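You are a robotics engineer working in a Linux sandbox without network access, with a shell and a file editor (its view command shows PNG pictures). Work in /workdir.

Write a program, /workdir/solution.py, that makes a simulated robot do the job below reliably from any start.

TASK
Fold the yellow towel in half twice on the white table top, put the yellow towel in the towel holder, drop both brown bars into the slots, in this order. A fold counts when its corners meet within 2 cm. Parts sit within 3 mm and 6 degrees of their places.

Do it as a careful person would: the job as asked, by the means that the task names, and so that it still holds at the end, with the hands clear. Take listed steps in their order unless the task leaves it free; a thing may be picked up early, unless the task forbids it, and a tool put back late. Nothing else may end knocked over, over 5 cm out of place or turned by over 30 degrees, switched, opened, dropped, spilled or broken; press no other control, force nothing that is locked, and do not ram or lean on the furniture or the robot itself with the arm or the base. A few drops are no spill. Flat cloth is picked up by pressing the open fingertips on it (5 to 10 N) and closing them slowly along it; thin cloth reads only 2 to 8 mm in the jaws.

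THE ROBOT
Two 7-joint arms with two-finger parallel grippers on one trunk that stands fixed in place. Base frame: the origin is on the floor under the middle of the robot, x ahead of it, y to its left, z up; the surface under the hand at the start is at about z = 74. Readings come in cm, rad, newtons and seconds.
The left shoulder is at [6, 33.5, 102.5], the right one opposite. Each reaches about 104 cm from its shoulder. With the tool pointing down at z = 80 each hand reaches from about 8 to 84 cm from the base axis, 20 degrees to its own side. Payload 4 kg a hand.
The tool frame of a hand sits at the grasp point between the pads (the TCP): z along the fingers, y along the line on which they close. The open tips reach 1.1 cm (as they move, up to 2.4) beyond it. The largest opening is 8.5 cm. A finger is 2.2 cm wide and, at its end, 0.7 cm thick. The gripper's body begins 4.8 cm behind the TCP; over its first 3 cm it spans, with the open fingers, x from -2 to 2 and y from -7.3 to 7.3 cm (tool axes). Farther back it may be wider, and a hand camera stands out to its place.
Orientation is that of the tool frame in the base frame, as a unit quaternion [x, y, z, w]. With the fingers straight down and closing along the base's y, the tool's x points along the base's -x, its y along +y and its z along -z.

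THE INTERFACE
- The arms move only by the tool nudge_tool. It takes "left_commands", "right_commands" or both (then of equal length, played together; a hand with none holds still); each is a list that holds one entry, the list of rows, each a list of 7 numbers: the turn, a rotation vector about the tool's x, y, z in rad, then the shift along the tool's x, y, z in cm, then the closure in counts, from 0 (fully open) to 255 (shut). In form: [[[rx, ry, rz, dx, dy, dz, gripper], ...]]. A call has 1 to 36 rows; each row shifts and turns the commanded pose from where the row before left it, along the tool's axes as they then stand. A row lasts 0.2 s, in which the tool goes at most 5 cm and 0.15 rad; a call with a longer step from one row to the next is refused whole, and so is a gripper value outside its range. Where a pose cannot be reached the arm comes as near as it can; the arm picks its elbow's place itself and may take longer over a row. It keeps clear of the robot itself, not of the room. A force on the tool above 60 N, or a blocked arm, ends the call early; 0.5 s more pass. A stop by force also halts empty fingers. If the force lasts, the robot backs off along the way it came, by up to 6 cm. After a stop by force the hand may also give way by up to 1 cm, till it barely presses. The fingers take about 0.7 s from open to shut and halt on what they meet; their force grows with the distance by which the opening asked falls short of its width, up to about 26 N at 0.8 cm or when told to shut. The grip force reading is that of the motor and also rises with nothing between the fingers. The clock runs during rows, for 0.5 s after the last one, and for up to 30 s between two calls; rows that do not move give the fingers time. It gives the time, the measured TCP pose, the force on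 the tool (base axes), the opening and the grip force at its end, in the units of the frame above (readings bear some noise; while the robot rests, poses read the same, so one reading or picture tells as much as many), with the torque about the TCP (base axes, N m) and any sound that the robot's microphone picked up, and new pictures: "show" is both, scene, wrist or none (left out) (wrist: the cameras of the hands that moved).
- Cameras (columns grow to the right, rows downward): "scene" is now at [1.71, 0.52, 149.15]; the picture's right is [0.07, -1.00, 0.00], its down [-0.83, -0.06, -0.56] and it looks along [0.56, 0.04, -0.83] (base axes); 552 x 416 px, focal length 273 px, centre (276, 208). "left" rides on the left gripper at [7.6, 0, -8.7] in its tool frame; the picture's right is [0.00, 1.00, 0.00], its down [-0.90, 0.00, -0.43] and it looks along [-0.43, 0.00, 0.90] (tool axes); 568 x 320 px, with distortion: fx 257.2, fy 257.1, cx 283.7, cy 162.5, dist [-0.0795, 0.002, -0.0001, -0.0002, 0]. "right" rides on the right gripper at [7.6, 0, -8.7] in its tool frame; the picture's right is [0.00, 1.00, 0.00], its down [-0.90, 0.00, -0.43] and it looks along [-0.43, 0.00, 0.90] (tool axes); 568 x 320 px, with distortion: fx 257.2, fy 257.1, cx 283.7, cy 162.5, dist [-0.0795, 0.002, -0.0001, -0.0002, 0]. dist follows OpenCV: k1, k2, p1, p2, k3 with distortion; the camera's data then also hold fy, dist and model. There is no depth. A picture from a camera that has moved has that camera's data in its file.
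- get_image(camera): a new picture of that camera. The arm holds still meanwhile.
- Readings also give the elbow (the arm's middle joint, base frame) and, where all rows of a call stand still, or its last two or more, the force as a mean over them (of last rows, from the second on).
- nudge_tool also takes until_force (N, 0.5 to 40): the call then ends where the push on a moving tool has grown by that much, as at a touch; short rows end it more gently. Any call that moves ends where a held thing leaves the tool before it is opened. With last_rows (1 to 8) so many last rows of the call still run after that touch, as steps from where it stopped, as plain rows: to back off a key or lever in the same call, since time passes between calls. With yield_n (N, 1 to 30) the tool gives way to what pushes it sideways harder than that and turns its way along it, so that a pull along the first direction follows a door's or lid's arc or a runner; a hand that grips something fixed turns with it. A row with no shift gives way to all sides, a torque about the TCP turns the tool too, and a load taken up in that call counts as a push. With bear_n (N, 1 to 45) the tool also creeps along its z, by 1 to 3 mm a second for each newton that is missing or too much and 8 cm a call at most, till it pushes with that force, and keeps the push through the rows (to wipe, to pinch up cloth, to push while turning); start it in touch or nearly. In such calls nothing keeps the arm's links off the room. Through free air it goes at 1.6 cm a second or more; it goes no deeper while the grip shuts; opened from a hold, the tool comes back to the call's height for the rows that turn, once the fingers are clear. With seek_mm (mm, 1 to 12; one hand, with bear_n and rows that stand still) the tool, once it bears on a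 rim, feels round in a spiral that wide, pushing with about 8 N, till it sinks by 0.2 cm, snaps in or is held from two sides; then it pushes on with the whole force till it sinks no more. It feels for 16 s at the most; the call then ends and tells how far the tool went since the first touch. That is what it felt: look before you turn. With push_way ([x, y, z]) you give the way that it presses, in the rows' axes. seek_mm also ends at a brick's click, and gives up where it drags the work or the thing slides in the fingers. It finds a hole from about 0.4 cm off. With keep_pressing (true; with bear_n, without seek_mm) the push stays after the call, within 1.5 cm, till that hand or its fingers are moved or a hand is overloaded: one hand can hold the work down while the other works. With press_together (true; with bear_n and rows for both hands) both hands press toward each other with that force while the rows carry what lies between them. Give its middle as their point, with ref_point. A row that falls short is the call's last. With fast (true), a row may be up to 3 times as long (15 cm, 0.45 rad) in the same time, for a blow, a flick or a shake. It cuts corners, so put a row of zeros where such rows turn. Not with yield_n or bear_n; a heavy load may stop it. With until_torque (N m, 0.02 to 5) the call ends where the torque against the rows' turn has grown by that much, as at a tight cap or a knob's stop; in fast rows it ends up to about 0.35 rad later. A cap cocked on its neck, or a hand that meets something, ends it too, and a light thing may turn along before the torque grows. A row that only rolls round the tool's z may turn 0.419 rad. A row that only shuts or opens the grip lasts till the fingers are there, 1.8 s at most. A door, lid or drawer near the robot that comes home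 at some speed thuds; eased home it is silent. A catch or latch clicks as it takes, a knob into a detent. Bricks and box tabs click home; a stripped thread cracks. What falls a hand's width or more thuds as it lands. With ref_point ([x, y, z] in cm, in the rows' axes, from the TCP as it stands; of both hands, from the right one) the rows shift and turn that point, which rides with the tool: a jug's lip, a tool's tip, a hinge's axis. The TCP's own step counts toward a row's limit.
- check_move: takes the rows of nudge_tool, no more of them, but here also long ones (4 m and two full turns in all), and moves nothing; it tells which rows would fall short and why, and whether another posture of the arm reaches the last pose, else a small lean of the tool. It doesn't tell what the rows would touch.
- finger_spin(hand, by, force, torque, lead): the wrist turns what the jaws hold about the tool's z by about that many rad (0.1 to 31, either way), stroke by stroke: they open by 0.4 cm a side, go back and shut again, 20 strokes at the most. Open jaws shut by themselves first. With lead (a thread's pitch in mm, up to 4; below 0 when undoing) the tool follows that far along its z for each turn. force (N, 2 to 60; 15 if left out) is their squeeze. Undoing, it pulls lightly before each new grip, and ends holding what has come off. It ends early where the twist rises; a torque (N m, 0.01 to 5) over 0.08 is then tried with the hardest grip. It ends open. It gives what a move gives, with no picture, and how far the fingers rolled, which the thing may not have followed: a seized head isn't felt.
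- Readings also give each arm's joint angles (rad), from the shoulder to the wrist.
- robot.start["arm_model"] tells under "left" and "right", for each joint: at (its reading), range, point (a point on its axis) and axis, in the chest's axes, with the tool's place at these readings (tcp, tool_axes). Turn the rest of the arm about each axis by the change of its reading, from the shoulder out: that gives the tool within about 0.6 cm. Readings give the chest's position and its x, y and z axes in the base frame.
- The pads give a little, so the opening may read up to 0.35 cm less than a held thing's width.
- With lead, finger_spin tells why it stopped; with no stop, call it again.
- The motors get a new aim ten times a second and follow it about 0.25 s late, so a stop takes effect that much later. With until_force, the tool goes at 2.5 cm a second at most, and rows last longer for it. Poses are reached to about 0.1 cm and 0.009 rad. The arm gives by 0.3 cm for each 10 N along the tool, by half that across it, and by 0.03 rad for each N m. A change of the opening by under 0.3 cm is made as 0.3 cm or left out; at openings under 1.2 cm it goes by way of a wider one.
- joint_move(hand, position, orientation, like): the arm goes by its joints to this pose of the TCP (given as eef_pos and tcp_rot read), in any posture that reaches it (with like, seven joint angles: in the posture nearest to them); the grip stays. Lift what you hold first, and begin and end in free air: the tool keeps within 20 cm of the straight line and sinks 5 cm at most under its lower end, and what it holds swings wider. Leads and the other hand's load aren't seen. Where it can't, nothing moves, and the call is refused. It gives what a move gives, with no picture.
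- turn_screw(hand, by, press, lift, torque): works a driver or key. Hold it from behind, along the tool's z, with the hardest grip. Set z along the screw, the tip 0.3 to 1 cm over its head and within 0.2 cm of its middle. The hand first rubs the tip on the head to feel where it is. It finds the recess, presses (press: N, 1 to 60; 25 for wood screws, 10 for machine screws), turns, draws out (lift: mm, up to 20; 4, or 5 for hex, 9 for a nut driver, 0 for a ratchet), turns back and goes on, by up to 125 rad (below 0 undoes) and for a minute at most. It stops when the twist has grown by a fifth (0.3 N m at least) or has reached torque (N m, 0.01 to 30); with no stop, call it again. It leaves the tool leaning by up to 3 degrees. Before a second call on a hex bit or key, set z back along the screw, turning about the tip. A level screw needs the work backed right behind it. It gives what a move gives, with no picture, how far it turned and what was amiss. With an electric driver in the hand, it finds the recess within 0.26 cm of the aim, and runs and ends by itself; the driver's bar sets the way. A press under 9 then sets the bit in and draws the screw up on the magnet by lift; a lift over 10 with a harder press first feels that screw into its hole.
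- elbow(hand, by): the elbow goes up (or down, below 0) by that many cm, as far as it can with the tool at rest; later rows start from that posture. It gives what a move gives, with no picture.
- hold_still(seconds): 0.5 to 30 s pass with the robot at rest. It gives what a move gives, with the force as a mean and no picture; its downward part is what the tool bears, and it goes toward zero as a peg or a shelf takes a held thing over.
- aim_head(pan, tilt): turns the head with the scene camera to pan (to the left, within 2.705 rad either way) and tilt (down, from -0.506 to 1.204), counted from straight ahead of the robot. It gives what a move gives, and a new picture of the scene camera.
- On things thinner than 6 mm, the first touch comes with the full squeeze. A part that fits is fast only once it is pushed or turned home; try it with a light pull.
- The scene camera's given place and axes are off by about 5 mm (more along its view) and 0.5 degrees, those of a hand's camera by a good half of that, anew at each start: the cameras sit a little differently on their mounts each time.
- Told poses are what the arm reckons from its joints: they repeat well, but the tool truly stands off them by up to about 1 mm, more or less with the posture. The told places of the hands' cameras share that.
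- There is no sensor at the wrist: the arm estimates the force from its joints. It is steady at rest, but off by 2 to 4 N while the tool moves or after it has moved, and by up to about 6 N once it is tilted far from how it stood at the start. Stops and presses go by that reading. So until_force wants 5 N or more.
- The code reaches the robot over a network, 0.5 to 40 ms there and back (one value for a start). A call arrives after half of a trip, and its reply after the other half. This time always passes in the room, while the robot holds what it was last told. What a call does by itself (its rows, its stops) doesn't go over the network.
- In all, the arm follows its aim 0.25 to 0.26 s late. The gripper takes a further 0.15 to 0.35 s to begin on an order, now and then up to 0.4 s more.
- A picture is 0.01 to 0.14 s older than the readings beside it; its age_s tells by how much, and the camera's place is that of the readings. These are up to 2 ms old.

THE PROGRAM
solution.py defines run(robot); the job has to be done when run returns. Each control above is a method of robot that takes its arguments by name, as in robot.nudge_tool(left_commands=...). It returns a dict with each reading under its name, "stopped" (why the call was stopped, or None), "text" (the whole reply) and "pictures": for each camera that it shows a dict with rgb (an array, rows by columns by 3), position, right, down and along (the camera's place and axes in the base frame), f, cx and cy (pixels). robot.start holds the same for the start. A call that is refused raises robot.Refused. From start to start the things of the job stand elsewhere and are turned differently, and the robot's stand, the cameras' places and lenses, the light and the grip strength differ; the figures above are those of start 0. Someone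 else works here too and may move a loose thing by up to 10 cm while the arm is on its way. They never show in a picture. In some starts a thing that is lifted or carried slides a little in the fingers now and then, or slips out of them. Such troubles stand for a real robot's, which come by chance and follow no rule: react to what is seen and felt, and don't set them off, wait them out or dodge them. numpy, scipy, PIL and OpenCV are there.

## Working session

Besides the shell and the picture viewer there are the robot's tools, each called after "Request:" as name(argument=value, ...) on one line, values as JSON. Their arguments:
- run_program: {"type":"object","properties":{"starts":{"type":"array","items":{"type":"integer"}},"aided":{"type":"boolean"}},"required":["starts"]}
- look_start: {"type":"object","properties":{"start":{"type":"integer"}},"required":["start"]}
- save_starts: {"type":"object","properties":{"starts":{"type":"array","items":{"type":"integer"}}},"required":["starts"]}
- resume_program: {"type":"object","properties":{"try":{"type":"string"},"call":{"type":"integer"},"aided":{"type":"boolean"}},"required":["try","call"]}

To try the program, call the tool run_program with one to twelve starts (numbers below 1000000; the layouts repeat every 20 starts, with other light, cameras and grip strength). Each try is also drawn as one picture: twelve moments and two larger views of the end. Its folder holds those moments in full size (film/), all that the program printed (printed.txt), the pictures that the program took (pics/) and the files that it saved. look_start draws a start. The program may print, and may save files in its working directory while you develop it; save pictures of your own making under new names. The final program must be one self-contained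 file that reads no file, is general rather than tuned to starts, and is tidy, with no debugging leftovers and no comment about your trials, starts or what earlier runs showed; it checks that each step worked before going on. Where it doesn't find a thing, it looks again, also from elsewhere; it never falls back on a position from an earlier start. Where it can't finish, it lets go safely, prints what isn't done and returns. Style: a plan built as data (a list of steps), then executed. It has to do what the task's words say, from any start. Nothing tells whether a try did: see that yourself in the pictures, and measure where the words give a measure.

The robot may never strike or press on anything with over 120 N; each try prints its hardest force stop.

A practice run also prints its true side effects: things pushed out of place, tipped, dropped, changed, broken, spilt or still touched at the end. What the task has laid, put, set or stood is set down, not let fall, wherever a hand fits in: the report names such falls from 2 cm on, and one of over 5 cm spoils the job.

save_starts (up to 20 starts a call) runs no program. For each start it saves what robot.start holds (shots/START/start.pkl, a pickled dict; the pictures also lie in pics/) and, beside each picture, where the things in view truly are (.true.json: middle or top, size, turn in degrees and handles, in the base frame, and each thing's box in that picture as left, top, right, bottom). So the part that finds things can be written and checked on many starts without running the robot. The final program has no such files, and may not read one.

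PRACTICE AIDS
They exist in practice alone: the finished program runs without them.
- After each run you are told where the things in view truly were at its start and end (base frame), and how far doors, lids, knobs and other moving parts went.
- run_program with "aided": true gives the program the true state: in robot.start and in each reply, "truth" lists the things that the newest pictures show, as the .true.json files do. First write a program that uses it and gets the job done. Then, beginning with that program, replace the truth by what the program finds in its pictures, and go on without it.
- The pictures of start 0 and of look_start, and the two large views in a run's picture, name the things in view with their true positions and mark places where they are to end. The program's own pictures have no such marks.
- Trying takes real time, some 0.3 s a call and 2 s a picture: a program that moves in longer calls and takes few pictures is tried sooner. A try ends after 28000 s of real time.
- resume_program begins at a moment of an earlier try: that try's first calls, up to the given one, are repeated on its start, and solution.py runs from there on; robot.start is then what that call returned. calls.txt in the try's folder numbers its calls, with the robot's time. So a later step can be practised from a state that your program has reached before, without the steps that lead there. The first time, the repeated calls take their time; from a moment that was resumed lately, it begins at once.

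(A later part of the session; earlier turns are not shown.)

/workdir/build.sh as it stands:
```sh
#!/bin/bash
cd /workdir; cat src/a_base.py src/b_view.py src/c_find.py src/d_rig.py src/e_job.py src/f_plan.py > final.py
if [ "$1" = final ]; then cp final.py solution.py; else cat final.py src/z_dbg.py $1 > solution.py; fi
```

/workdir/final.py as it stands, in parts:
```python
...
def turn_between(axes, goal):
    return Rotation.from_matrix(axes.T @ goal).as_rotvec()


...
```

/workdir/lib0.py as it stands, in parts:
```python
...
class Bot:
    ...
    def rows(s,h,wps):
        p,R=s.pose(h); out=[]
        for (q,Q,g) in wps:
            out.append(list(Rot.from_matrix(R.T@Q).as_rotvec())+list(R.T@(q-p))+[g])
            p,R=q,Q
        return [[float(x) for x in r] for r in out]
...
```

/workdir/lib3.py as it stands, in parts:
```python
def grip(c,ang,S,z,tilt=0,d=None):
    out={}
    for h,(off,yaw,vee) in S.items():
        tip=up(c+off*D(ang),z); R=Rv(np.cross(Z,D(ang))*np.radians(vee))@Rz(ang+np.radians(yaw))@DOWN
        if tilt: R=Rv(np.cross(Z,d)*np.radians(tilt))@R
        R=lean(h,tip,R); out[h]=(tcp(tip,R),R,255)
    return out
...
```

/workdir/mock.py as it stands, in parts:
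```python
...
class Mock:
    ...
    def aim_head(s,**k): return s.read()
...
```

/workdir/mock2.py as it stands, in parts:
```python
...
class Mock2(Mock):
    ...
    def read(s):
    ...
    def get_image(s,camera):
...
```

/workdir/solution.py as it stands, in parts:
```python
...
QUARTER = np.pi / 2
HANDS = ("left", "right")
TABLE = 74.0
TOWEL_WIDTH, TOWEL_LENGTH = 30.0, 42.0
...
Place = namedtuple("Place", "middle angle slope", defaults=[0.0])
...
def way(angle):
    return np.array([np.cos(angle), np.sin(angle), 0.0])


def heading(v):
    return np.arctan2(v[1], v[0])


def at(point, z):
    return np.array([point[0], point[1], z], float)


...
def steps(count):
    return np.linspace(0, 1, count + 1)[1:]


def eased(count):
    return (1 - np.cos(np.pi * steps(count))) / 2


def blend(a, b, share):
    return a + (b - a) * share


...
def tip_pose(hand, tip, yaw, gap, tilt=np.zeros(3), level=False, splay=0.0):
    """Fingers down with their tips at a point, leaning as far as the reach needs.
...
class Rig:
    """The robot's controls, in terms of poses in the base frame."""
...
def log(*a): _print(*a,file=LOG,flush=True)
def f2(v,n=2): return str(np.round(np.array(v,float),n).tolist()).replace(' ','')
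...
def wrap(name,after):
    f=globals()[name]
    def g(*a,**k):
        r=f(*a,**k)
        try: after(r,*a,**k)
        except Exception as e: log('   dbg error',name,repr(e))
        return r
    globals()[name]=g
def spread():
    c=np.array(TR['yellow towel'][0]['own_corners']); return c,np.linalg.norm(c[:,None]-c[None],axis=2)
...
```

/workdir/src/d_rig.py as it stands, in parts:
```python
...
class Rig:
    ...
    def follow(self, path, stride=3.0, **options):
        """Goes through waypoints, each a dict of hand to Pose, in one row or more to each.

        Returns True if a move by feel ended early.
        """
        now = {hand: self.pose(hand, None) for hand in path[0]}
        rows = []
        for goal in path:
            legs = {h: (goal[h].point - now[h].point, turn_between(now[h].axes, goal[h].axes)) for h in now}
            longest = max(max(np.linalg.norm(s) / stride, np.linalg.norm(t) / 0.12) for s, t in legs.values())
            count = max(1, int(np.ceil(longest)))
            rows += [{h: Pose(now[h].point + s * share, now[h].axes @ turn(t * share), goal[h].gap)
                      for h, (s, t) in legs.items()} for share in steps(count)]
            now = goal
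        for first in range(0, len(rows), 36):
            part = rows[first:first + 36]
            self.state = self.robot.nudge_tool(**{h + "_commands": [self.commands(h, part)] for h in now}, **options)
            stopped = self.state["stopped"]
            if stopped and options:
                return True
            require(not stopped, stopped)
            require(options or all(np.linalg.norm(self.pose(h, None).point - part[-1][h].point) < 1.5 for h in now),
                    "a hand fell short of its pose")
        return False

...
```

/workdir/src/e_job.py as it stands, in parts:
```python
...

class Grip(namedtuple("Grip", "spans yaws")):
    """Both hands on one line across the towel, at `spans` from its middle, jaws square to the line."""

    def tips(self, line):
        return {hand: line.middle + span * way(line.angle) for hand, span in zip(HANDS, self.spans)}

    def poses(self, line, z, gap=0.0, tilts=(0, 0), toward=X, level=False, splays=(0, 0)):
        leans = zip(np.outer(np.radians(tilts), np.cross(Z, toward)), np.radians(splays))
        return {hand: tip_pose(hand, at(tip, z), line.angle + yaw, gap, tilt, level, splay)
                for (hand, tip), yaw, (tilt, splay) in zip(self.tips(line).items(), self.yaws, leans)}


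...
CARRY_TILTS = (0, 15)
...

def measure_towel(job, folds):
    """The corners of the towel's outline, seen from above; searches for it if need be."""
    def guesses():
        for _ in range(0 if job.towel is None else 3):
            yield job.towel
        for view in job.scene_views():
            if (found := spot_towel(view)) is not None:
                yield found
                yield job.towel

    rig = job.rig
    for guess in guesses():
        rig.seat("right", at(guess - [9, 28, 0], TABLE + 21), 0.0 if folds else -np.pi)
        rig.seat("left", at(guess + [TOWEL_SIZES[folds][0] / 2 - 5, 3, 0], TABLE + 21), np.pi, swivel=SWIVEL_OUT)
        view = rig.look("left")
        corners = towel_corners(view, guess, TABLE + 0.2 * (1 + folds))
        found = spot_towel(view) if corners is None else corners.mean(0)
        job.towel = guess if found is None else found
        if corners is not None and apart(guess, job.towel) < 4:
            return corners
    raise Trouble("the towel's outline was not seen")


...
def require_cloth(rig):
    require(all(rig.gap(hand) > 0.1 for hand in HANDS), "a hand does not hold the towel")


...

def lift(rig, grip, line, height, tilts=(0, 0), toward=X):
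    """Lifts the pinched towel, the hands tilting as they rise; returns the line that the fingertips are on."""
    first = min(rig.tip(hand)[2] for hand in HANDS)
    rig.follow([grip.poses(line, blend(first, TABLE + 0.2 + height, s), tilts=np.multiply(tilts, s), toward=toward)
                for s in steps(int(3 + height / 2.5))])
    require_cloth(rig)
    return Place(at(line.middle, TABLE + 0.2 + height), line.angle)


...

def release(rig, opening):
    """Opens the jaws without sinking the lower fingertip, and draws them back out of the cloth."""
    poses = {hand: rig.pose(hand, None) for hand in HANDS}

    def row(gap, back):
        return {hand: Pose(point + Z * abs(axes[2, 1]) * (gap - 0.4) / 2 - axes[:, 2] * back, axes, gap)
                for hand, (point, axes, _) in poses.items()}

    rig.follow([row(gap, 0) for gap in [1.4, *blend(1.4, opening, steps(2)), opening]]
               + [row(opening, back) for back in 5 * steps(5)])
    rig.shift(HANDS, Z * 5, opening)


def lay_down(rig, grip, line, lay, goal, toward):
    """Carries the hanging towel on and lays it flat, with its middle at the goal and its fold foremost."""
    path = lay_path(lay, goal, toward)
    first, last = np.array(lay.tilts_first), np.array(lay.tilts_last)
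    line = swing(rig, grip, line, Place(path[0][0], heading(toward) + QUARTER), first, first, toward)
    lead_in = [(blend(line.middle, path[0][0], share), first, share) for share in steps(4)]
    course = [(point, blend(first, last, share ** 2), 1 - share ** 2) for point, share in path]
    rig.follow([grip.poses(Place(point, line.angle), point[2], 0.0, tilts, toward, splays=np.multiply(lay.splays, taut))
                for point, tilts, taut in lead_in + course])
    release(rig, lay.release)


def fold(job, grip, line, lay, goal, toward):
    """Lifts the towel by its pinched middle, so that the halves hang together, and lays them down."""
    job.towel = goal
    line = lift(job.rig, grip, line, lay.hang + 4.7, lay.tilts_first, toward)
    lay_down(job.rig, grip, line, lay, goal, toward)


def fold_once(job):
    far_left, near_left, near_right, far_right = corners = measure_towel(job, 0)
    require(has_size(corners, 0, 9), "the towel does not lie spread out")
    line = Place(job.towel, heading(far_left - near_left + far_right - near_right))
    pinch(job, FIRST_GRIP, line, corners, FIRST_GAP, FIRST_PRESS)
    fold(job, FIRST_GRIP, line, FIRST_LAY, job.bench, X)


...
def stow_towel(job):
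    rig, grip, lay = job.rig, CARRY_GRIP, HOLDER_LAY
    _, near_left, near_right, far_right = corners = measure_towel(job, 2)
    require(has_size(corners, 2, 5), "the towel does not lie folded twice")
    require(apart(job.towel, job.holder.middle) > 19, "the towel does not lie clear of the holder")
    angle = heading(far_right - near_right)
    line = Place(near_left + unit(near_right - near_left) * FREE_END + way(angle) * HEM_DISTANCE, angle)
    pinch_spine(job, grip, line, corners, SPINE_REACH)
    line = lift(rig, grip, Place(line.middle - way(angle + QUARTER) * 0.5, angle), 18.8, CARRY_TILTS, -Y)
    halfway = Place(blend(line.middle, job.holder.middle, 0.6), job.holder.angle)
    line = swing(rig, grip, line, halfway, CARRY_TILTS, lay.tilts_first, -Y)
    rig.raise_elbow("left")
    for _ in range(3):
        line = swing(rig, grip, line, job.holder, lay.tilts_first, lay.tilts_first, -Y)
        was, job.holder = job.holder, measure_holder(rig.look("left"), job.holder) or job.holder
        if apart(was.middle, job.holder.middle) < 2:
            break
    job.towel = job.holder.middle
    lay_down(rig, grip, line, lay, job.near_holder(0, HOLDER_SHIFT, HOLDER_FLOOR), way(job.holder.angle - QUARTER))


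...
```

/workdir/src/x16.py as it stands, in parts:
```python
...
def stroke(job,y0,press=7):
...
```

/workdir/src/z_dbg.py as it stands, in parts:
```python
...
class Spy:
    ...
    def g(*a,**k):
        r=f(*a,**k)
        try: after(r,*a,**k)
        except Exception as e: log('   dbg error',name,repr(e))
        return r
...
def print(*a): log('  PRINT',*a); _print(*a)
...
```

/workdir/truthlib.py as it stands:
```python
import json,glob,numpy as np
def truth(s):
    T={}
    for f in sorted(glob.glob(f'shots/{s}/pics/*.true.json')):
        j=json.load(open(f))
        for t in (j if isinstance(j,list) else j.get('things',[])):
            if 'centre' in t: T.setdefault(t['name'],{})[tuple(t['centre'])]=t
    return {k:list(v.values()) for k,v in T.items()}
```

```bash
cd /workdir && for d in runs/124_start249 runs/124_start258 runs/124_start257 runs/090_start166 runs/124_start240; do echo $d; grep -E "towel sides|hang|gaps" $d/log.txt | tail -n +2 | cut -c1-150 | sed -E 's/mid-err [^ ]+ //'; done
```

```text
runs/124_start249
   #32 gaps 0.25 0.28 10.3 5.2
   #34 hang [[-0.2,-0.7,0.0],[-29.6,-0.5,0.5],[-29.8,-0.3,0.5]] gaps 0.25 0.28 9.9 4.8
 #44 towel sides [20.1,29.8,20.7,29.7] own [[0.5,0.0,-0.1],[0.4,-29.6,-0.1],[0.0,-29.9,0.1]] F1 0.5 0.5 M 29.9 top 75.1
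 #48 towel sides [20.0,29.7,20.8,29.7] own [[0.5,0.0,-0.1],[0.4,-29.6,-0.1],[0.0,-29.9,0.1]] F1 0.5 0.5 M 29.9 top 75.1
   #56 gaps 0.39 0.39 4.4 3.6
   #58 hang [[1.3,-1.9,-1.3],[1.0,-2.7,-1.5],[0.8,-2.8,-1.3]] gaps 0.25 0.25 25.8 25.6
 #68 towel sides [20.7,15.5,21.5,15.2] own [[1.3,0.6,0.0],[0.8,0.3,-0.3],[0.6,-0.3,-0.4]] F1 1.4 0.6 M 1.4 top 76.1
 #72 towel sides [20.8,15.5,21.5,15.3] own [[1.3,0.6,0.0],[0.8,0.3,-0.3],[0.6,-0.3,-0.4]] F1 1.4 0.6 M 1.4 top 76.1
   #80 gaps 1.2 0.84 24.2 22.7
   #82 hang [[1.4,-0.9,-1.8],[0.8,-1.3,-1.9],[1.1,-1.6,-2.4]] gaps 0.67 0.76 20.9 20.1
runs/124_start258
   #32 gaps 0.27 0.27 5.1 6.7
   #34 hang [[-0.3,-0.4,0.0],[-29.5,2.7,0.4],[-29.7,2.9,0.3]] gaps 0.27 0.27 5.4 6.7
 #44 towel sides [20.4,29.7,20.6,29.7] own [[0.3,-0.1,-0.2],[0.5,-29.5,-0.2],[0.0,-30.0,0.0]] F1 0.4 0.7 M 30.0 top 75.1
 #48 towel sides [20.4,29.7,20.7,29.7] own [[0.3,-0.1,-0.2],[0.5,-29.5,-0.2],[0.0,-30.0,0.0]] F1 0.4 0.7 M 30.0 top 75.1
   #56 gaps 0.43 0.47 5.2 3.1
   #58 hang [[1.3,-0.2,-0.4],[0.8,-1.3,-0.9],[0.3,-1.6,-0.7]] gaps 0.23 0.23 27.0 26.6
 #68 towel sides [20.5,15.4,21.4,15.1] own [[1.2,0.2,0.0],[0.5,-0.3,-0.3],[0.2,-1.0,-0.4]] F1 1.2 0.8 M 1.6 top 75.9
 #72 towel sides [20.2,15.4,21.4,15.1] own [[1.2,0.2,0.0],[0.5,-0.3,-0.3],[0.2,-1.0,-0.4]] F1 1.2 0.8 M 1.6 top 75.9
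   #80 gaps 0.66 1.01 23.5 27.0
   #82 hang [[1.4,-1.0,-0.7],[0.4,-1.5,-0.6],[0.6,-1.9,-1.3]] gaps 0.59 0.82 21.6 21.1
runs/124_start257
   #32 gaps 0.29 0.25 13.2 36.8
   #34 hang [[-0.3,-0.5,0.0],[-29.0,-7.2,0.4],[-28.9,-7.0,0.3]] gaps 0.25 0.25 13.1 36.4
 #44 towel sides [20.1,29.4,20.4,29.7] own [[0.4,-0.3,-0.2],[1.1,-29.9,-0.2],[0.1,-30.0,-0.1]] F1 0.5 1.0 M 30.0 top 75.5
 #48 towel sides [20.0,29.4,20.4,29.7] own [[0.4,-0.3,-0.2],[1.1,-29.9,-0.2],[0.1,-30.0,-0.1]] F1 0.5 1.0 M 30.0 top 75.5
   #56 gaps 0.32 0.36 43.4 14.1
   #58 hang [[0.4,-0.4,-0.6],[0.9,-1.6,-0.8],[0.2,-3.2,-0.1]] gaps 0.32 0.32 42.9 14.1
 #68 towel sides [20.3,15.2,21.4,15.0] own [[0.5,0.2,-0.1],[1.0,0.0,-0.3],[-0.3,-2.4,-0.3]] F1 0.5 2.7 M 2.7 top 77.1
 #72 towel sides [20.4,15.2,21.4,15.0] own [[0.5,0.2,-0.1],[1.0,0.0,-0.3],[-0.3,-2.4,-0.3]] F1 0.5 2.7 M 2.7 top 77.1
   #80 gaps 0.68 1.12 36.6 41.9
   #82 hang [[0.5,-0.1,-0.5],[0.9,-0.2,-0.5],[-0.1,-0.5,1.3]] gaps 0.68 1.08 36.9 38.8
runs/090_start166
   #32 gaps 0.27 0.27 8.7 4.9
   #34 hang [[-0.2,-0.4,0.0],[-29.5,0.6,0.3],[-29.9,0.8,0.2]] gaps 0.24 0.27 8.5 4.5
 #44 towel sides [20.5,29.7,20.6,29.7] own [[0.4,0.0,-0.1],[0.6,-29.6,-0.1],[0.1,-29.9,0.1]] F1 0.4 0.6 M 29.9 top 75.1
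 #48 towel sides [20.4,29.8,20.6,29.6] own [[0.4,0.0,-0.1],[0.6,-29.6,-0.1],[0.1,-29.9,0.1]] F1 0.4 0.6 M 29.9 top 75.1
   #56 gaps 0.33 0.33 7.2 8.5
   #58 hang [[0.4,0.2,-0.1],[0.7,-25.9,-0.1],[0.4,-26.2,0.1]] gaps 0.27 0.27 5.9 8.2
 #72 towel sides [20.6,28.8,20.4,27.7] own [[0.3,-0.2,-0.2],[-0.3,-28.6,-0.2],[-0.7,-29.1,0.0]] F1 0.4 0.7 M 29.1 top 75.4
 #76 towel sides [20.7,29.0,20.5,27.9] own [[0.3,-0.2,-0.2],[-0.3,-28.6,-0.2],[-0.7,-29.1,0.0]] F1 0.4 0.7 M 29.1 top 75.4
   #84 gaps 0.69 0.39 16.8 9.1
   #86 hang [[0.4,-0.1,-0.1],[0.9,-25.9,-0.1],[0.8,-26.5,0.1]] gaps 0.36 0.39 4.2 8.1
   #88 hang [[0.3,-0.4,0.1],[1.7,-0.6,-0.3],[1.2,-1.7,-0.3]] gaps 0.36 0.36 4.5 8.0
 #98 towel sides [22.4,14.8,21.5,15.8] own [[0.4,-0.2,-0.1],[2.0,-0.1,0.0],[1.8,-0.8,-0.1]] F1 0.5 0.7 M 2.0 top 76.2
 #102 towel sides [22.4,14.8,21.5,15.9] own [[0.4,-0.2,-0.1],[2.0,-0.1,0.0],[1.8,-0.8,-0.1]] F1 0.5 0.7 M 2.0 top 76.2
   #110 gaps 0.75 0.72 16.8 36.2
   #112 hang [[0.7,-0.5,-0.2],[1.6,-1.1,-0.4],[1.2,-1.6,-0.7]] gaps 0.6 0.69 9.4 34.1
runs/124_start240
   #32 gaps 0.28 0.28 7.5 4.0
   #34 hang [[-0.4,-0.6,0.0],[-29.8,-0.5,0.0],[-29.9,-0.3,-0.1]] gaps 0.28 0.25 7.5 39.6
 #44 towel sides [19.8,29.7,20.8,29.3] own [[0.6,-0.1,-0.1],[0.6,-29.7,-0.1],[0.0,-30.0,0.1]] F1 0.6 0.7 M 30.0 top 75.5
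 #48 towel sides [20.0,29.8,20.7,29.3] own [[0.6,-0.1,-0.1],[0.6,-29.7,-0.1],[0.0,-30.0,0.1]] F1 0.6 0.7 M 30.0 top 75.5
   #56 gaps 0.48 0.48 6.7 8.6
   #58 hang [[0.3,-0.3,0.0],[0.5,-2.2,-0.2],[0.2,-2.4,-0.2]] gaps 0.45 0.45 7.0 8.7
 #68 towel sides [20.6,14.9,21.5,15.1] own [[0.2,-0.3,-0.2],[0.6,-0.3,-0.4],[0.1,-0.9,-0.5]] F1 0.4 0.8 M 1.0 top 76.0
 #72 towel sides [20.5,14.9,21.5,15.1] own [[0.2,-0.3,-0.2],[0.6,-0.3,-0.4],[0.1,-0.9,-0.5]] F1 0.4 0.8 M 1.0 top 76.0
   #80 gaps 0.67 0.84 25.7 36.8
   #82 hang [[0.4,-0.1,-0.1],[1.0,-0.4,-0.2],[1.1,-0.7,-0.6]] gaps 0.59 0.81 23.1 34.7
```

```bash
cd /workdir && cp src/e_job.py src/e_job_124.py && python3 - <<'EOF'
import re
s=open('src/e_job.py').read()
def rep(a,b,cnt=1):
    global s
    assert s.count(a)>=1,a
    s=s.replace(a,b)
a=s.index('class Grip('); b=s.index('def measure_towel')
s=s[:a]+'''def stance(tilts, splay=0, twist=0):
    """How the hands are turned while the towel hangs from them, given in degrees.

    They tilt toward the way that it is laid. The right hand, which is nearest to the loose corners, may also splay,
    to draw the hem taut, and twist, to turn the corners backward.
    """
    return np.radians([[tilts[0], 0, 0], [tilts[1], splay, -twist]])


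UPRIGHT = stance((0, 0))


class Grip(namedtuple("Grip", "spans yaws")):
    """Both hands on one line across the towel, at `spans` from its middle, jaws square to the line."""

    def tips(self, line):
        return {hand: line.middle + span * way(line.angle) for hand, span in zip(HANDS, self.spans)}

    def poses(self, line, z, gap=0.0, turns=UPRIGHT, toward=X, level=False):
        return {hand: tip_pose(hand, at(tip, z), line.angle + yaw + twist, gap, tilt * np.cross(Z, toward), level, splay)
                for (hand, tip), yaw, (tilt, splay, twist) in zip(self.tips(line).items(), self.yaws, turns)}


# How a hanging towel is laid: its size along the way; how far behind the fingertips its hem ends; the fingertips'
# stroke and the course after it, both as (run, height); the stances in the stroke and at the end; and the opening
# that lets go. The stroke is quick, so that the hem lags and lands trailing, with no corner tucked under.
# The course is slow; it unrolls the rest and pulls the plies straight.
Lay = namedtuple("Lay", "length hang stroke course first last release")

TOWEL_SIZES = [(TOWEL_WIDTH, TOWEL_LENGTH), (TOWEL_LENGTH / 2, TOWEL_WIDTH), (TOWEL_LENGTH / 2, TOWEL_WIDTH / 2)]
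CLOSING_STEP, SWEEPING_STEP = 0.6, 0.225
STROKE_STEP, COURSE_STEP = 4.98, 1.2
HEM_DISTANCE = 10.25    # of the folded towel's middle

FIRST_GRIP = Grip((12.95, -13.7), (np.pi, -np.pi))
FIRST_GAP, FIRST_PRESS = 4.2, 7
FIRST_LAY = Lay(TOWEL_LENGTH / 2, 19.1, [(0, 21.3)], [(4.5, 18.3), (20.4, 3.2), (23.9, 3.2), (26.2, 0.9)],
                UPRIGHT, stance((10, 10)), 3.8)

SECOND_GRIP = Grip((9.1, -9.05), (np.pi, 0.0))
SECOND_GAP, SECOND_PRESS, SECOND_SHIFT = 4.3, 10, -0.12
SECOND_LAY = Lay(TOWEL_WIDTH / 2, 13.1, [(0, 14.9), (4.4, 13.0), (8.6, 10.8), (12.3, 8.0)],
                 [(17.1, 3.2), (18.1, 3.2), (20.4, 0.9), (22.9, 0.9)], stance((0, 18), 5, 12), stance((10, 25)), 3.8)

CARRY_GRIP = Grip((8.6, -8.6), (np.pi, 0.0))
CARRY_STANCE = stance((0, 15))
FREE_END = 6.7      # from the resting fingertip to the towel's corners
SPINE_REACH, SPINE_PRESS = 8.5, 14
HOLDER_LAY = Lay(TOWEL_WIDTH / 2, 7.5, [(0, 8.4), (4.35, 6.3), (8.0, 3.3)], [(10.5, 0.9)],
                 stance((15, 38), 13, 15), stance((0, 20)), 7.6)
HOLDER_SHIFT = -2.0


'''+s[b:]
a=s.index('def lift('); b=s.index('def release(')
s=s[:a]+'''def lift(rig, grip, line, height, turns, toward):
    """Lifts the pinched towel, the hands turning as they rise; returns the line that the fingertips are on."""
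    first = min(rig.tip(hand)[2] for hand in HANDS)
    rig.follow([grip.poses(line, blend(first, TABLE + 0.2 + height, share), 0.0, turns * share, toward)
                for share in steps(int(3 + height / 2.5))])
    require_cloth(rig)
    return Place(at(line.middle, TABLE + 0.2 + height), line.angle)


def swing(rig, grip, line, goal, turns_from, turns_to, toward):
    """Carries the hanging towel, at its height, to another line."""
    z = line.middle[2]
    rig.follow([grip.poses(Place(blend(line.middle, goal.middle, share), blend(line.angle, goal.angle, share)), z,
                           0.0, blend(turns_from, turns_to, share), toward) for share in eased(18)])
    require_cloth(rig)
    return Place(at(goal.middle, z), goal.angle)


'''+s[b:]
a=s.index('def lay_down('); b=s.index('def fold_once(')
s=s[:a]+'''def lay_down(rig, grip, line, lay, goal, toward):
    """Carries the hanging towel on and lays it flat, with its middle at the goal and its fold foremost."""
    landed, end = lay.stroke[-1][0], lay.course[-1][0]
    start = Place(goal + toward * (lay.hang - lay.length / 2 - end), heading(toward) + QUARTER)

    def poses(run, height):
        turns = blend(lay.first, lay.last, max(0, (run - landed) / (end - landed)) ** 2)
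        return grip.poses(Place(start.middle + toward * run, start.angle), goal[2] + height, 0.0, turns, toward)

    swing(rig, grip, line, start, lay.first, lay.first, toward)
    rig.follow([poses(*lay.stroke[0])] * 3, 2.0)
    rig.follow([poses(*point) for point in lay.stroke], STROKE_STEP)
    rig.follow([poses(*point) for point in lay.course], COURSE_STEP)
    release(rig, lay.release)


def fold(job, grip, line, lay, goal, toward):
    """Lifts the towel by its pinched middle, so that the halves hang together, and lays them down."""
    job.towel = goal
    line = lift(job.rig, grip, line, lay.hang + 4.7, lay.first, toward)
    lay_down(job.rig, grip, line, lay, goal, toward)


'''+s[b:]
rep('18.8, CARRY_TILTS, -Y)','18.8, CARRY_STANCE, -Y)')
rep('halfway, CARRY_TILTS, lay.tilts_first, -Y)','halfway, CARRY_STANCE, lay.first, -Y)')
rep('lay.tilts_first, lay.tilts_first','lay.first, lay.first')
open('src/e_job.py','w').write(s)
EOF
cat > src/x30.py <<'EOF'
PLAN=PLAN[:4]
_release=release
def release(rig,opening):
    if TAG[0].startswith('put'):
        rig.robot.get_image(camera='right'); c,d=spread(); log('   #%d end'%SPY.n,f2(c[[3,2,1]]-c[0],1))
    _release(rig,opening)
_follow=Rig.follow
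def follow(self,path,stride=3.0,**o):
    q=stride==STROKE_STEP and len(path)>1
    if q:
        self.robot.get_image(camera='right'); c,d=spread(); h=c-self.tip('right'); t=self.state['t']
    r=_follow(self,path,stride,**o)
    if q: log('   #%d stroke'%SPY.n,'y',f2(h[[0,3,2,1],1],1),'z',f2(h[[0,3,2,1],2],1),'rows',len(HIST[-1]['kw']['left_commands'][0]),'%.1f'%(self.state['t']-t))
    return r
Rig.follow=follow
def _fin(r,job):
    c,d=spread(); log('  final',f2(c[[3,2,1]]-c[0],1))
wrap('stowed',_fin)
PLAN=[s._replace(check=stowed) if s.name.startswith('put') else s for s in PLAN]
def away(robot):
    robot.aim_head(pan=2.0,tilt=-0.4)
EOF
./build.sh final; awk 'length>120' solution.py; cat mock2.py | head -50; python3 mock2.py 0 7 2
```

```text
        return {hand: tip_pose(hand, at(tip, z), line.angle + yaw + twist, gap, tilt * np.cross(Z, toward), level, splay)
"""kinematic mock with a flat-colour renderer"""
import pickle,sys,copy,numpy as np,cv2
from scipy.spatial.transform import Rotation as Rot
from mock import Mock
from truthlib import truth
from camlib import project
Z=np.array([0,0,1.])
def D(a): return np.array([np.cos(a),np.sin(a),0])
def box(c,a,sx,sy,z0,z1):
    u,v=D(a)*sx/2,D(a+np.pi/2)*sy/2; c=np.array([c[0],c[1],0]); q=[c+u+v,c-u+v,c-u-v,c+u-v]
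    return [[p+Z*z1 for p in q]]+[[q[i]+Z*z0,q[i-1]+Z*z0,q[i-1]+Z*z1,q[i]+Z*z1] for i in range(4)]
class Mock2(Mock):
    def __init__(s,n):
        T=truth(n); s.H=[np.array(T['towel holder'][0]['centre']),0.]; s.tw=np.array(T['yellow towel'][0]['own_corners']); s.folds=0
        s.bars=[[np.array(b['centre']),np.radians(b['yaw'])] for b in T['holder bar']]; s.held={}; s.cloth=False; s.hooks=[]; s.calls=0
        super().__init__(n); s.cams=pickle.load(open(f'/workdir/shots/{n}/start.pkl','rb'))['pictures']; s.low=99
    def tip(s,h): p,R,_=s.A[h].fk(s.q[h]); return p+2.4*R[:,2],R
    def read(s):
        s.calls+=1
        for f in s.hooks: f(s)
        r=super().read(); r['pictures']={}
        for h in s.A:
            t,R=s.tip(h)
            if h in s.held:
                k,o,da=s.held[h]; s.bars[k]=[t+R@o,np.arctan2(R[1,0],R[0,0])+da]
                if s.g[h]>2: del s.held[h]
            elif s.g[h]<1:
                for k,(c,a) in enumerate(s.bars):
                    l=R.T@(c-t)
                    if abs(l[0])<11 and abs(l[1])<1.2 and abs(l[2])<1.3: l[1]=0; s.held[h]=(k,l,0)
            if h in s.held: r[h+'_finger_gap']=1.7
        tl,tr=s.tip('left')[0],s.tip('right')[0]
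        if max(s.g.values())<1 and not s.held and tl[2]<77: s.cloth=True
        if s.cloth and min(s.g.values())>1.5:
            s.cloth=False; s.folds+=1; u=(tl-tr)*[1,1,0]; u/=np.linalg.norm(u); d=np.cross(u,Z); m=(tl+tr)/2
            hang,L,W=[(19.1,21,29.5),(13.1,15,21),(7.3,15,21)][min(s.folds,3)-1]; c=m-d*(hang-L/2); c[2]=74.2+0.8*(s.folds>2)
            s.tw=np.array([c+a*u*W/2+b*d*L/2 for a,b in((1,1),(1,-1),(-1,-1),(-1,1))])
        for h in s.A:
            if h not in s.held and s.g[h]<1: r[h+'_finger_gap']=0.5*s.cloth
        r['truth']=[dict(name='yellow towel',centre=s.tw.mean(0).tolist(),corners=s.tw.tolist(),own_corners=s.tw.tolist(),top_z=0),dict(name='towel holder',centre=s.H[0].tolist(),yaw=np.degrees(s.H[1]))]+[dict(name='holder bar',centre=c.tolist(),yaw=round(np.degrees(a),1),tilt=0) for c,a in s.bars]
        return r
    def get_image(s,camera):
        r=s.read(); c={k:(np.array(v,float) if k in('position','right','down','along') else v) for k,v in s.cams[camera].items()}
        if camera!='scene':
            p,R,_=s.A[camera].fk(s.q[camera]); c.update(position=p+R@[7.6,0,-8.7],right=R@[0,1,0],down=R@[-.9028,0,-.43],along=R@[-.43,0,.9028])
        im=np.full(c['rgb'].shape,170,np.uint8); H,a=s.H; F=[(f,(150,127,94)) for f in box(H,a,30.6,23.6,74,74.8)]
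        if not s.cloth: F.append((list(s.tw),(188,154,55)))
        G=[]
        for k in(1,-1):
            G+=box(H+D(a)*14.9*k,a,.8,23.6,74,77)+box(H+D(a+np.pi/2)*11.4*k,a,30.6,.8,74,77)
Done.
0 [59.  35.5] t 278 calls 213 [[6.02, -0.04, 2.39], [-6.0, -0.05, 2.39]] fold_twice[c11 ey0 l4:0.3 t25] stow_towel[c12 ey3 l6:0.4 t50]
Done.
7 [54.  25.5] t 278 calls 213 [[6.02, 0.04, 2.39], [-5.99, -0.01, 2.39]] stow_towel[c14 ey8 r7:0.4 t43]
Done.
2 [39.  35.5] t 278 calls 213 [[6.02, -0.01, 2.39], [-6.0, -0.0, 2.39]] stow_towel[c15 ey4 l4:0.5 t43] slot_bar[c21 ey0 l4:0.1 t7]
```

```bash
cd /workdir && python3 - <<'EOF'
s=open('src/e_job.py').read()
a='''        return {hand: tip_pose(hand, at(tip, z), line.angle + yaw + twist, gap, tilt * np.cross(Z, toward), level, splay)
'''
b='''        across = np.cross(Z, toward)
        return {hand: tip_pose(hand, at(tip, z), line.angle + yaw + twist, gap, tilt * across, level, splay)
'''
assert a in s; open('src/e_job.py','w').write(s.replace(a,b))
EOF
./build.sh final; tail -22 mock2.py; cat > t42.py <<'EOF'
import numpy as np,final as F
for xh in (39,44,49,54,59):
  for yh in (25.5,40.5):
    out=[]
    bench=np.array([xh+np.clip(50-xh,-1.5,7),yh-30.5,74])
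    for g,lay,goal in((F.SECOND_GRIP,F.SECOND_LAY,bench),(F.CARRY_GRIP,F.HOLDER_LAY,np.array([xh,yh-2,74.8]))):
        st=goal-F.Y*(lay.hang-lay.length/2-lay.course[-1][0])
        P=[g.poses(F.Place(st-F.Y*r,0.),goal[2]+h,0.,lay.first,-F.Y) for r,h in lay.stroke]
        for h in F.HANDS: out.append([round(float(np.linalg.norm(b[h].point-a[h].point)),2) for a,b in zip(P,P[1:])]+['%.2f'%max(np.linalg.norm(F.turn_between(a[h].axes,b[h].axes)) for a,b in zip(P,P[1:]))])
    print(xh,yh,out)
EOF
python3 t42.py
```

```text
        if not s.cloth: F.append((list(s.tw),(188,154,55)))
        G=[]
        for k in(1,-1):
            G+=box(H+D(a)*14.9*k,a,.8,23.6,74,77)+box(H+D(a+np.pi/2)*11.4*k,a,30.6,.8,74,77)
            for x in(-7.1,-4.9,4.9,7.1): G+=box(H+D(a+np.pi/2)*11.4*k+D(a)*x,a,1.2,.8,77,80)
        F+=[(f,(150,127,94)) for f in G]
        for m,b in s.bars: F+=[(f,(80,61,53)) for f in box(m,b,21.6,1.8,m[2]-1,m[2]+1)+box(m,b,24.2,.8,m[2]-1,m[2]+1)]
        for f,col in F:
            P=np.vstack([np.linspace(f[i-1],f[i],12) for i in range(4)]); d=P-c['position']; z=d@c['along']
            P=P[(z>1)&(np.linalg.norm(d,axis=1)<2.1*z)]
            if len(P)>2: cv2.fillPoly(im,[np.int32(np.round(project(c,P)*16))],col,cv2.LINE_8,4)
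        c['rgb']=np.uint8(np.clip(cv2.GaussianBlur(im,(0,0),0.7)+np.random.normal(0,2,im.shape),0,255)); r['pictures']={camera:c}; return r
if __name__=='__main__':
    import solution as S
    for n in map(int,sys.argv[1:]):
        M=Mock2(n); out=[]; att=S.attempt
        def A(job,step):
            ok=att(job,step); w=M.worst
            if w['clear']<12 or w['ey']>M.H[0][1]+8 or w['lim']<0.15 or w['tilt']>40: out.append('%s[c%.0f ey%.0f %s:%.1f t%.0f]'%(step.action.__name__,w['clear'],w['ey']-M.H[0][1],w.get('joint'),w['lim'],w['tilt']))
            M.reset(); return ok
        S.attempt=A; S.run(M); S.attempt=att
        print(n,M.H[0][:2],'t',round(M.t),'calls',M.calls,[np.round(c-M.H[0],2).tolist() for c,a in M.bars],*out,flush=True)
39 25.5 [[4.79, 4.74, 4.64, '0.00'], [4.79, 4.74, 4.64, '0.00'], [4.83, 4.72, '0.00'], [4.83, 4.72, '0.00']]
39 40.5 [[4.79, 4.74, 4.64, '0.00'], [4.79, 4.74, 4.64, '0.00'], [4.83, 4.72, '0.00'], [4.83, 4.72, '0.00']]
44 25.5 [[4.79, 4.74, 4.64, '0.00'], [4.79, 4.74, 4.64, '0.00'], [4.83, 4.72, '0.00'], [4.83, 4.72, '0.00']]
44 40.5 [[4.79, 4.74, 4.64, '0.00'], [4.79, 4.74, 4.64, '0.00'], [4.83, 4.72, '0.00'], [4.81, 4.72, '0.01']]
49 25.5 [[4.79, 4.74, 4.64, '0.00'], [4.79, 4.74, 4.64, '0.00'], [4.83, 4.72, '0.00'], [4.83, 4.72, '0.00']]
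49 40.5 [[4.79, 4.74, 4.64, '0.00'], [4.79, 4.74, 4.64, '0.00'], [4.83, 4.72, '0.00'], [4.66, 4.72, '0.10']]
54 25.5 [[4.79, 4.74, 4.64, '0.00'], [4.79, 4.74, 4.64, '0.00'], [4.83, 4.72, '0.00'], [4.83, 4.72, '0.00']]
54 40.5 [[4.79, 4.74, 4.64, '0.00'], [4.79, 4.74, 4.64, '0.00'], [4.83, 4.72, '0.00'], [4.64, 4.61, '0.12']]
59 25.5 [[4.79, 4.74, 4.64, '0.00'], [4.79, 4.74, 4.64, '0.00'], [4.83, 4.72, '0.00'], [4.83, 4.72, '0.00']]
59 40.5 [[4.79, 4.74, 4.64, '0.00'], [4.79, 4.74, 4.64, '0.00'], [4.83, 4.72, '0.00'], [4.65, 4.59, '0.13']]
```

```bash
cd /workdir && sed -i 's|np.linalg.norm(t) / 0.12)|np.linalg.norm(t) / 0.14)|' src/d_rig.py && ./build.sh src/x30.py && python3 mock2.py 1 2>&1 | tail -2; grep -E "stroke|error" log.txt; cat > sum2.sh <<'EOF'
#!/bin/bash
cd /workdir; for d in runs/$1_*; do echo -n "${d##*start} "; grep -E "towel sides|stroke|stowed|final|PRINT.*:|reach" $d/log.txt | grep -v "row 1$" | awk '/towel sides/{n++; if(n==1||n==3||n==5)next}1' | sed -E 's/.*F1 (.*) M (29|30).*/F1 \1/; s/.*own (\[\[.*\]\]).*(M [0-9.]+).*/T \1 \2/; s/.*stroke y (.*) z .*,(.*)\] rows.*/| y\1 z\2/; s/.*final (\[\[.*\]\]).*/F \1/; s/.*stowed (\w+) (M [0-9.]+) (mid [^ ]+).*/\1 \2 \3/; s/,-?0\.[0-9]\]([],])/]\1/g' | tr '\n' ' '; echo; done
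EOF
```

```text
Done.
1 [39.  30.5] t 145 calls 106 [[12.8, -63.5, -2.0], [-0.1, -69.9, -2.0]] stow_towel[c14 ey6 l4:0.5 t43]
   #64 stroke y [-2.9,-32.4,-32.4,-2.9] z [-14.7,-14.7,-14.7,-14.7] rows 4 1.3
   #96 stroke y [-47.3,-48.7,-33.8,-32.4] z [-9.0,-9.0,-9.0,-9.0] rows 3 1.1
```

Request:
run_program(starts=[260,261,262,263,264,265,268,269,270,276,277,278], aided=true)

```text
start 260: the program ran to its end; ended at 207 s after 105 calls; force stops 0; side effects: none; picture: runs/135_start260/film.png
truly, at the start (base frame, cm): yellow towel middle [60.0, -1.5, 74.1], its own corners [[74.7, 19.3, 74.1], [45.4, 19.3, 74.1], [45.3, -22.1, 74.1], [74.6, -22.4, 74.1]], 99% lying open; white table top top [73.5, -21.5, 74.0], turned 90.0 degrees; towel holder top [59.0, 35.5, 74.8], turned 90.0 degrees; holder bar middle [58.5, -27.9, 75.0], turned -179.0 degrees; holder bar middle [60.3, -37.8, 75.0], turned 179.0 degrees; towel holder middle [59.0, 35.5, 77.0], turned -90.0 degrees; teal mailer left inner wall middle [53.5, -43.8, 74.1], turned to 0.0 degrees (shut 90.0, open 0.0); teal mailer left wall top middle [53.5, -46.8, 74.1], turned to 0.0 degrees (shut 90.0, open 0.0); teal mailer left outer wall middle [53.5, -49.7, 74.1], turned to -0.0 degrees (shut 90.0, open 0.0); teal mailer left front ear middle [45.6, -50.4, 74.1], turned to -0.0 degrees (shut 90.0, open 0.0)
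truly, at the end (base frame, cm): yellow towel middle [58.8, 35.3, 75.8], its own corners [[48.0, 40.2, 75.3], [49.0, 41.4, 74.9], [49.3, 41.6, 75.0], [49.1, 41.6, 75.2]], 20% lying open; towel holder top [59.0, 35.5, 74.8], turned 90.0 degrees; towel holder middle [59.0, 35.5, 77.0], turned -90.0 degrees; teal mailer front wall middle [45.5, -61.0, 74.1], turned to 0.0 degrees (shut 90.0, open 0.0); teal mailer left front ear middle [45.6, -50.4, 74.1], turned to -0.0 degrees (shut 90.0, open 0.0); teal mailer right front ear middle [45.6, -71.6, 74.1], turned to -0.0 degrees (shut 90.0, open 0.0); teal mailer middle [53.5, -61.0, 74.1], turned -90.0 degrees; teal mailer left outer wall middle [53.5, -49.7, 74.1], turned to -0.0 degrees (shut 90.0, open 0.0); teal mailer left wall top middle [53.5, -46.8, 74.1], turned to 0.0 degrees (shut 90.0, open 0.0); teal mailer left inner wall middle [53.5, -43.8, 74.1], turned to 0.0 degrees (shut 90.0, open 0.0); teal mailer right outer wall middle [53.5, -72.3, 74.1], turned to -0.0 degrees (shut 90.0, open 0.0); teal mailer right wall top middle [53.5, -75.2, 74.1], turned to 0.0 degrees (shut 90.0, open 0.0); teal mailer back wall middle [61.6, -61.0, 74.1], turned to -0.0 degrees (shut 90.0, open 0.0); teal mailer left back ear middle [61.4, -50.4, 74.1], turned to 0.0 degrees (shut 90.0, open 0.0); teal mailer right inner wall middle [53.5, -78.2, 74.1], turned to 0.0 degrees (shut 90.0, open 0.0); teal mailer right back ear middle [61.4, -71.6, 74.1], turned to 0.0 degrees (shut 90.0, open 0.0)
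truly, parts that move: teal mailer left inner wall turns from 90 (shut) to 0 (open) degrees: 0 at the start, 0 to 0 on the way, 0 at the end; teal mailer left wall top turns from 90 (shut) to 0 (open) degrees: 0 at the start, 0 to 0 on the way, 0 at the end; teal mailer left outer wall turns from 90 (shut) to 0 (open) degrees: -0 at the start, -0 to -0 on the way, -0 at the end; teal mailer left front ear turns from 90 (shut) to 0 (open) degrees: -0 at the start, -0 to -0 on the way, -0 at the end; teal mailer front wall turns from 90 (shut) to 0 (open) degrees: 0 at the start, 0 to 0 on the way, 0 at the end; teal mailer right front ear turns from 90 (shut) to 0 (open) degrees: -0 at the start, -0 to -0 on the way, -0 at the end; teal mailer right outer wall turns from 90 (shut) to 0 (open) degrees: -0 at the start, -0 to -0 on the way, -0 at the end; teal mailer right wall top turns from 90 (shut) to 0 (open) degrees: 0 at the start, 0 to 0 on the way, 0 at the end
Done.

start 261: the program ran to its end; ended at 226 s after 115 calls; force stops 0; side effects: none; picture: runs/135_start261/film.png
truly, at the start (base frame, cm): yellow towel middle [43.3, -4.2, 74.1], its own corners [[56.6, 17.5, 74.1], [27.4, 15.6, 74.1], [30.0, -25.7, 74.1], [59.2, -24.1, 74.1]], 100% lying open; white table top top [53.5, -26.5, 74.0], turned 90.0 degrees; towel holder top [39.0, 30.5, 74.8], turned 90.0 degrees; holder bar middle [51.8, -33.0, 75.0], turned 176.0 degrees; holder bar middle [38.9, -39.4, 75.0], turned 176.0 degrees; towel holder middle [39.0, 30.5, 77.0], turned -90.0 degrees; teal mailer left inner wall middle [33.5, -48.8, 74.1], turned to 0.0 degrees (shut 90.0, open 0.0); teal mailer left lid wing middle [49.6, -56.6, 74.1], turned to 0.0 degrees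 (shut 90.0, open 0.0); teal mailer left back ear middle [41.4, -55.4, 74.1], turned to 0.0 degrees (shut 90.0, open 0.0); teal mailer left wall top middle [33.5, -51.8, 74.1], turned to 0.0 degrees (shut 90.0, open 0.0); teal mailer left outer wall middle [33.5, -54.7, 74.1], turned to -0.0 degrees (shut 90.0, open 0.0); teal mailer lid middle [49.5, -66.0, 74.1], turned to -0.0 degrees (shut 90.0, open 0.0); teal mailer tuck flap middle [57.0, -66.0, 74.1], turned to -0.0 degrees (shut 90.0, open 0.0); teal mailer left front ear middle [25.6, -55.4, 74.1], turned to -0.0 degrees (shut 90.0, open 0.0); teal mailer back wall middle [41.6, -66.0, 74.1], turned to -0.0 degrees (shut 90.0, open 0.0); leaflet middle [75.4, -66.0, 87.3], turned -90.0 degrees
truly, at the end (base frame, cm): yellow towel middle [39.1, 30.0, 75.7], its own corners [[29.0, 36.4, 75.4], [29.0, 36.0, 74.9], [29.4, 36.1, 75.0], [29.3, 36.2, 75.3]], 20% lying open; towel holder top [39.0, 30.5, 74.8], turned 90.0 degrees; towel holder middle [39.0, 30.5, 77.0], turned -90.0 degrees; teal mailer left outer wall middle [33.5, -54.7, 74.1], turned to -0.0 degrees (shut 90.0, open 0.0); teal mailer left back ear middle [41.4, -55.4, 74.1], turned to 0.0 degrees (shut 90.0, open 0.0); teal mailer left wall top middle [33.5, -51.8, 74.1], turned to 0.0 degrees (shut 90.0, open 0.0); teal mailer middle [33.5, -66.0, 74.1], turned -90.0 degrees; teal mailer left inner wall middle [33.5, -48.8, 74.1], turned to 0.0 degrees (shut 90.0, open 0.0); teal mailer back wall middle [41.6, -66.0, 74.1], turned to -0.0 degrees (shut 90.0, open 0.0); teal mailer left front ear middle [25.6, -55.4, 74.1], turned to -0.0 degrees (shut 90.0, open 0.0); teal mailer front wall middle [25.5, -66.0, 74.1], turned to 0.0 degrees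 (shut 90.0, open 0.0); teal mailer left lid wing middle [49.6, -56.6, 74.1], turned to 0.0 degrees (shut 90.0, open 0.0); teal mailer lid middle [49.5, -66.0, 74.1], turned to -0.0 degrees (shut 90.0, open 0.0); teal mailer right back ear middle [41.4, -76.6, 74.1], turned to 0.0 degrees (shut 90.0, open 0.0); teal mailer right outer wall middle [33.5, -77.2, 74.1], turned to -0.0 degrees (shut 90.0, open 0.0); teal mailer right front ear middle [25.6, -76.6, 74.1], turned to -0.0 degrees (shut 90.0, open 0.0)
truly, parts that move: teal mailer left inner wall turns from 90 (shut) to 0 (open) degrees: 0 at the start, 0 to 0 on the way, 0 at the end; teal mailer left lid wing turns from 90 (shut) to 0 (open) degrees: 0 at the start, 0 to 0 on the way, 0 at the end; teal mailer left back ear turns from 90 (shut) to 0 (open) degrees: 0 at the start, 0 to 0 on the way, 0 at the end; teal mailer left wall top turns from 90 (shut) to 0 (open) degrees: 0 at the start, 0 to 0 on the way, 0 at the end; teal mailer left outer wall turns from 90 (shut) to 0 (open) degrees: -0 at the start, -0 to -0 on the way, -0 at the end; teal mailer lid turns from 90 (shut) to 0 (open) degrees: -0 at the start, -0 to -0 on the way, -0 at the end; teal mailer tuck flap turns from 90 (shut) to 0 (open) degrees: -0 at the start, -0 to -0 on the way, -0 at the end; teal mailer left front ear turns from 90 (shut) to 0 (open) degrees: -0 at the start, -0 to -0 on the way, -0 at the end
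Done.

start 262: the program ran to its end; ended at 223 s after 114 calls; force stops 0; side effects: none; picture: runs/135_start262/film.png
truly, at the start (base frame, cm): yellow towel middle [40.0, -1.5, 74.1], its own corners [[54.6, 19.3, 74.1], [25.4, 19.3, 74.1], [25.4, -22.1, 74.1], [54.7, -22.4, 74.1]], 99% lying open; white table top top [53.5, -21.5, 74.0], turned 90.0 degrees; towel holder top [39.0, 35.5, 74.8], turned 90.0 degrees; holder bar middle [54.0, -26.9, 75.0], turned -176.0 degrees; holder bar middle [37.5, -38.5, 75.0], turned 171.0 degrees; towel holder middle [39.0, 35.5, 77.0], turned -90.0 degrees; teal mailer left inner wall middle [33.5, -43.8, 74.1], turned to 0.0 degrees (shut 90.0, open 0.0); teal mailer left lid wing middle [49.6, -51.6, 74.1], turned to 0.0 degrees (shut 90.0, open 0.0); teal mailer left wall top middle [33.5, -46.8, 74.1], turned to 0.0 degrees (shut 90.0, open 0.0); teal mailer left back ear middle [41.4, -50.4, 74.1], turned to 0.0 degrees (shut 90.0, open 0.0)
truly, at the end (base frame, cm): yellow towel middle [38.9, 34.4, 75.4], its own corners [[28.8, 41.2, 75.4], [29.1, 41.2, 74.9], [29.2, 41.0, 75.1], [29.1, 41.1, 75.2]], 25% lying open; towel holder top [39.0, 35.5, 74.8], turned 90.0 degrees; towel holder middle [39.0, 35.5, 77.0], turned -90.0 degrees; teal mailer middle [33.5, -61.0, 74.1], turned -90.0 degrees; teal mailer back wall middle [41.6, -61.0, 74.1], turned to -0.0 degrees (shut 90.0, open 0.0); teal mailer left outer wall middle [33.5, -49.7, 74.1], turned to -0.0 degrees (shut 90.0, open 0.0); teal mailer left back ear middle [41.4, -50.4, 74.1], turned to 0.0 degrees (shut 90.0, open 0.0); teal mailer front wall middle [25.5, -61.0, 74.1], turned to 0.0 degrees (shut 90.0, open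 0.0); teal mailer left wall top middle [33.5, -46.8, 74.1], turned to 0.0 degrees (shut 90.0, open 0.0); teal mailer left front ear middle [25.6, -50.4, 74.1], turned to -0.0 degrees (shut 90.0, open 0.0); teal mailer lid middle [49.5, -61.0, 74.1], turned to -0.0 degrees (shut 90.0, open 0.0); teal mailer left inner wall middle [33.5, -43.8, 74.1], turned to 0.0 degrees (shut 90.0, open 0.0); teal mailer right outer wall middle [33.5, -72.2, 74.1], turned to -0.0 degrees (shut 90.0, open 0.0); teal mailer right back ear middle [41.4, -71.6, 74.1], turned to 0.0 degrees (shut 90.0, open 0.0); teal mailer left lid wing middle [49.6, -51.6, 74.1], turned to 0.0 degrees (shut 90.0, open 0.0); teal mailer right front ear middle [25.6, -71.6, 74.1], turned to -0.0 degrees (shut 90.0, open 0.0)
truly, parts that move: teal mailer left inner wall turns from 90 (shut) to 0 (open) degrees: 0 at the start, 0 to 0 on the way, 0 at the end; teal mailer left lid wing turns from 90 (shut) to 0 (open) degrees: 0 at the start, 0 to 0 on the way, 0 at the end; teal mailer left wall top turns from 90 (shut) to 0 (open) degrees: 0 at the start, 0 to 0 on the way, 0 at the end; teal mailer left back ear turns from 90 (shut) to 0 (open) degrees: 0 at the start, 0 to 0 on the way, 0 at the end; teal mailer back wall turns from 90 (shut) to 0 (open) degrees: -0 at the start, -0 to -0 on the way, -0 at the end; teal mailer left outer wall turns from 90 (shut) to 0 (open) degrees: -0 at the start, -0 to -0 on the way, -0 at the end; teal mailer front wall turns from 90 (shut) to 0 (open) degrees: 0 at the start, 0 to 0 on the way, 0 at the end; teal mailer left front ear turns from 90 (shut) to 0 (open) degrees: -0 at the start, -0 to -0 on the way, -0 at the end
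Done.

start 263: the program ran to its end; ended at 199 s after 105 calls; force stops 0; side effects: none; picture: runs/135_start263/film.png
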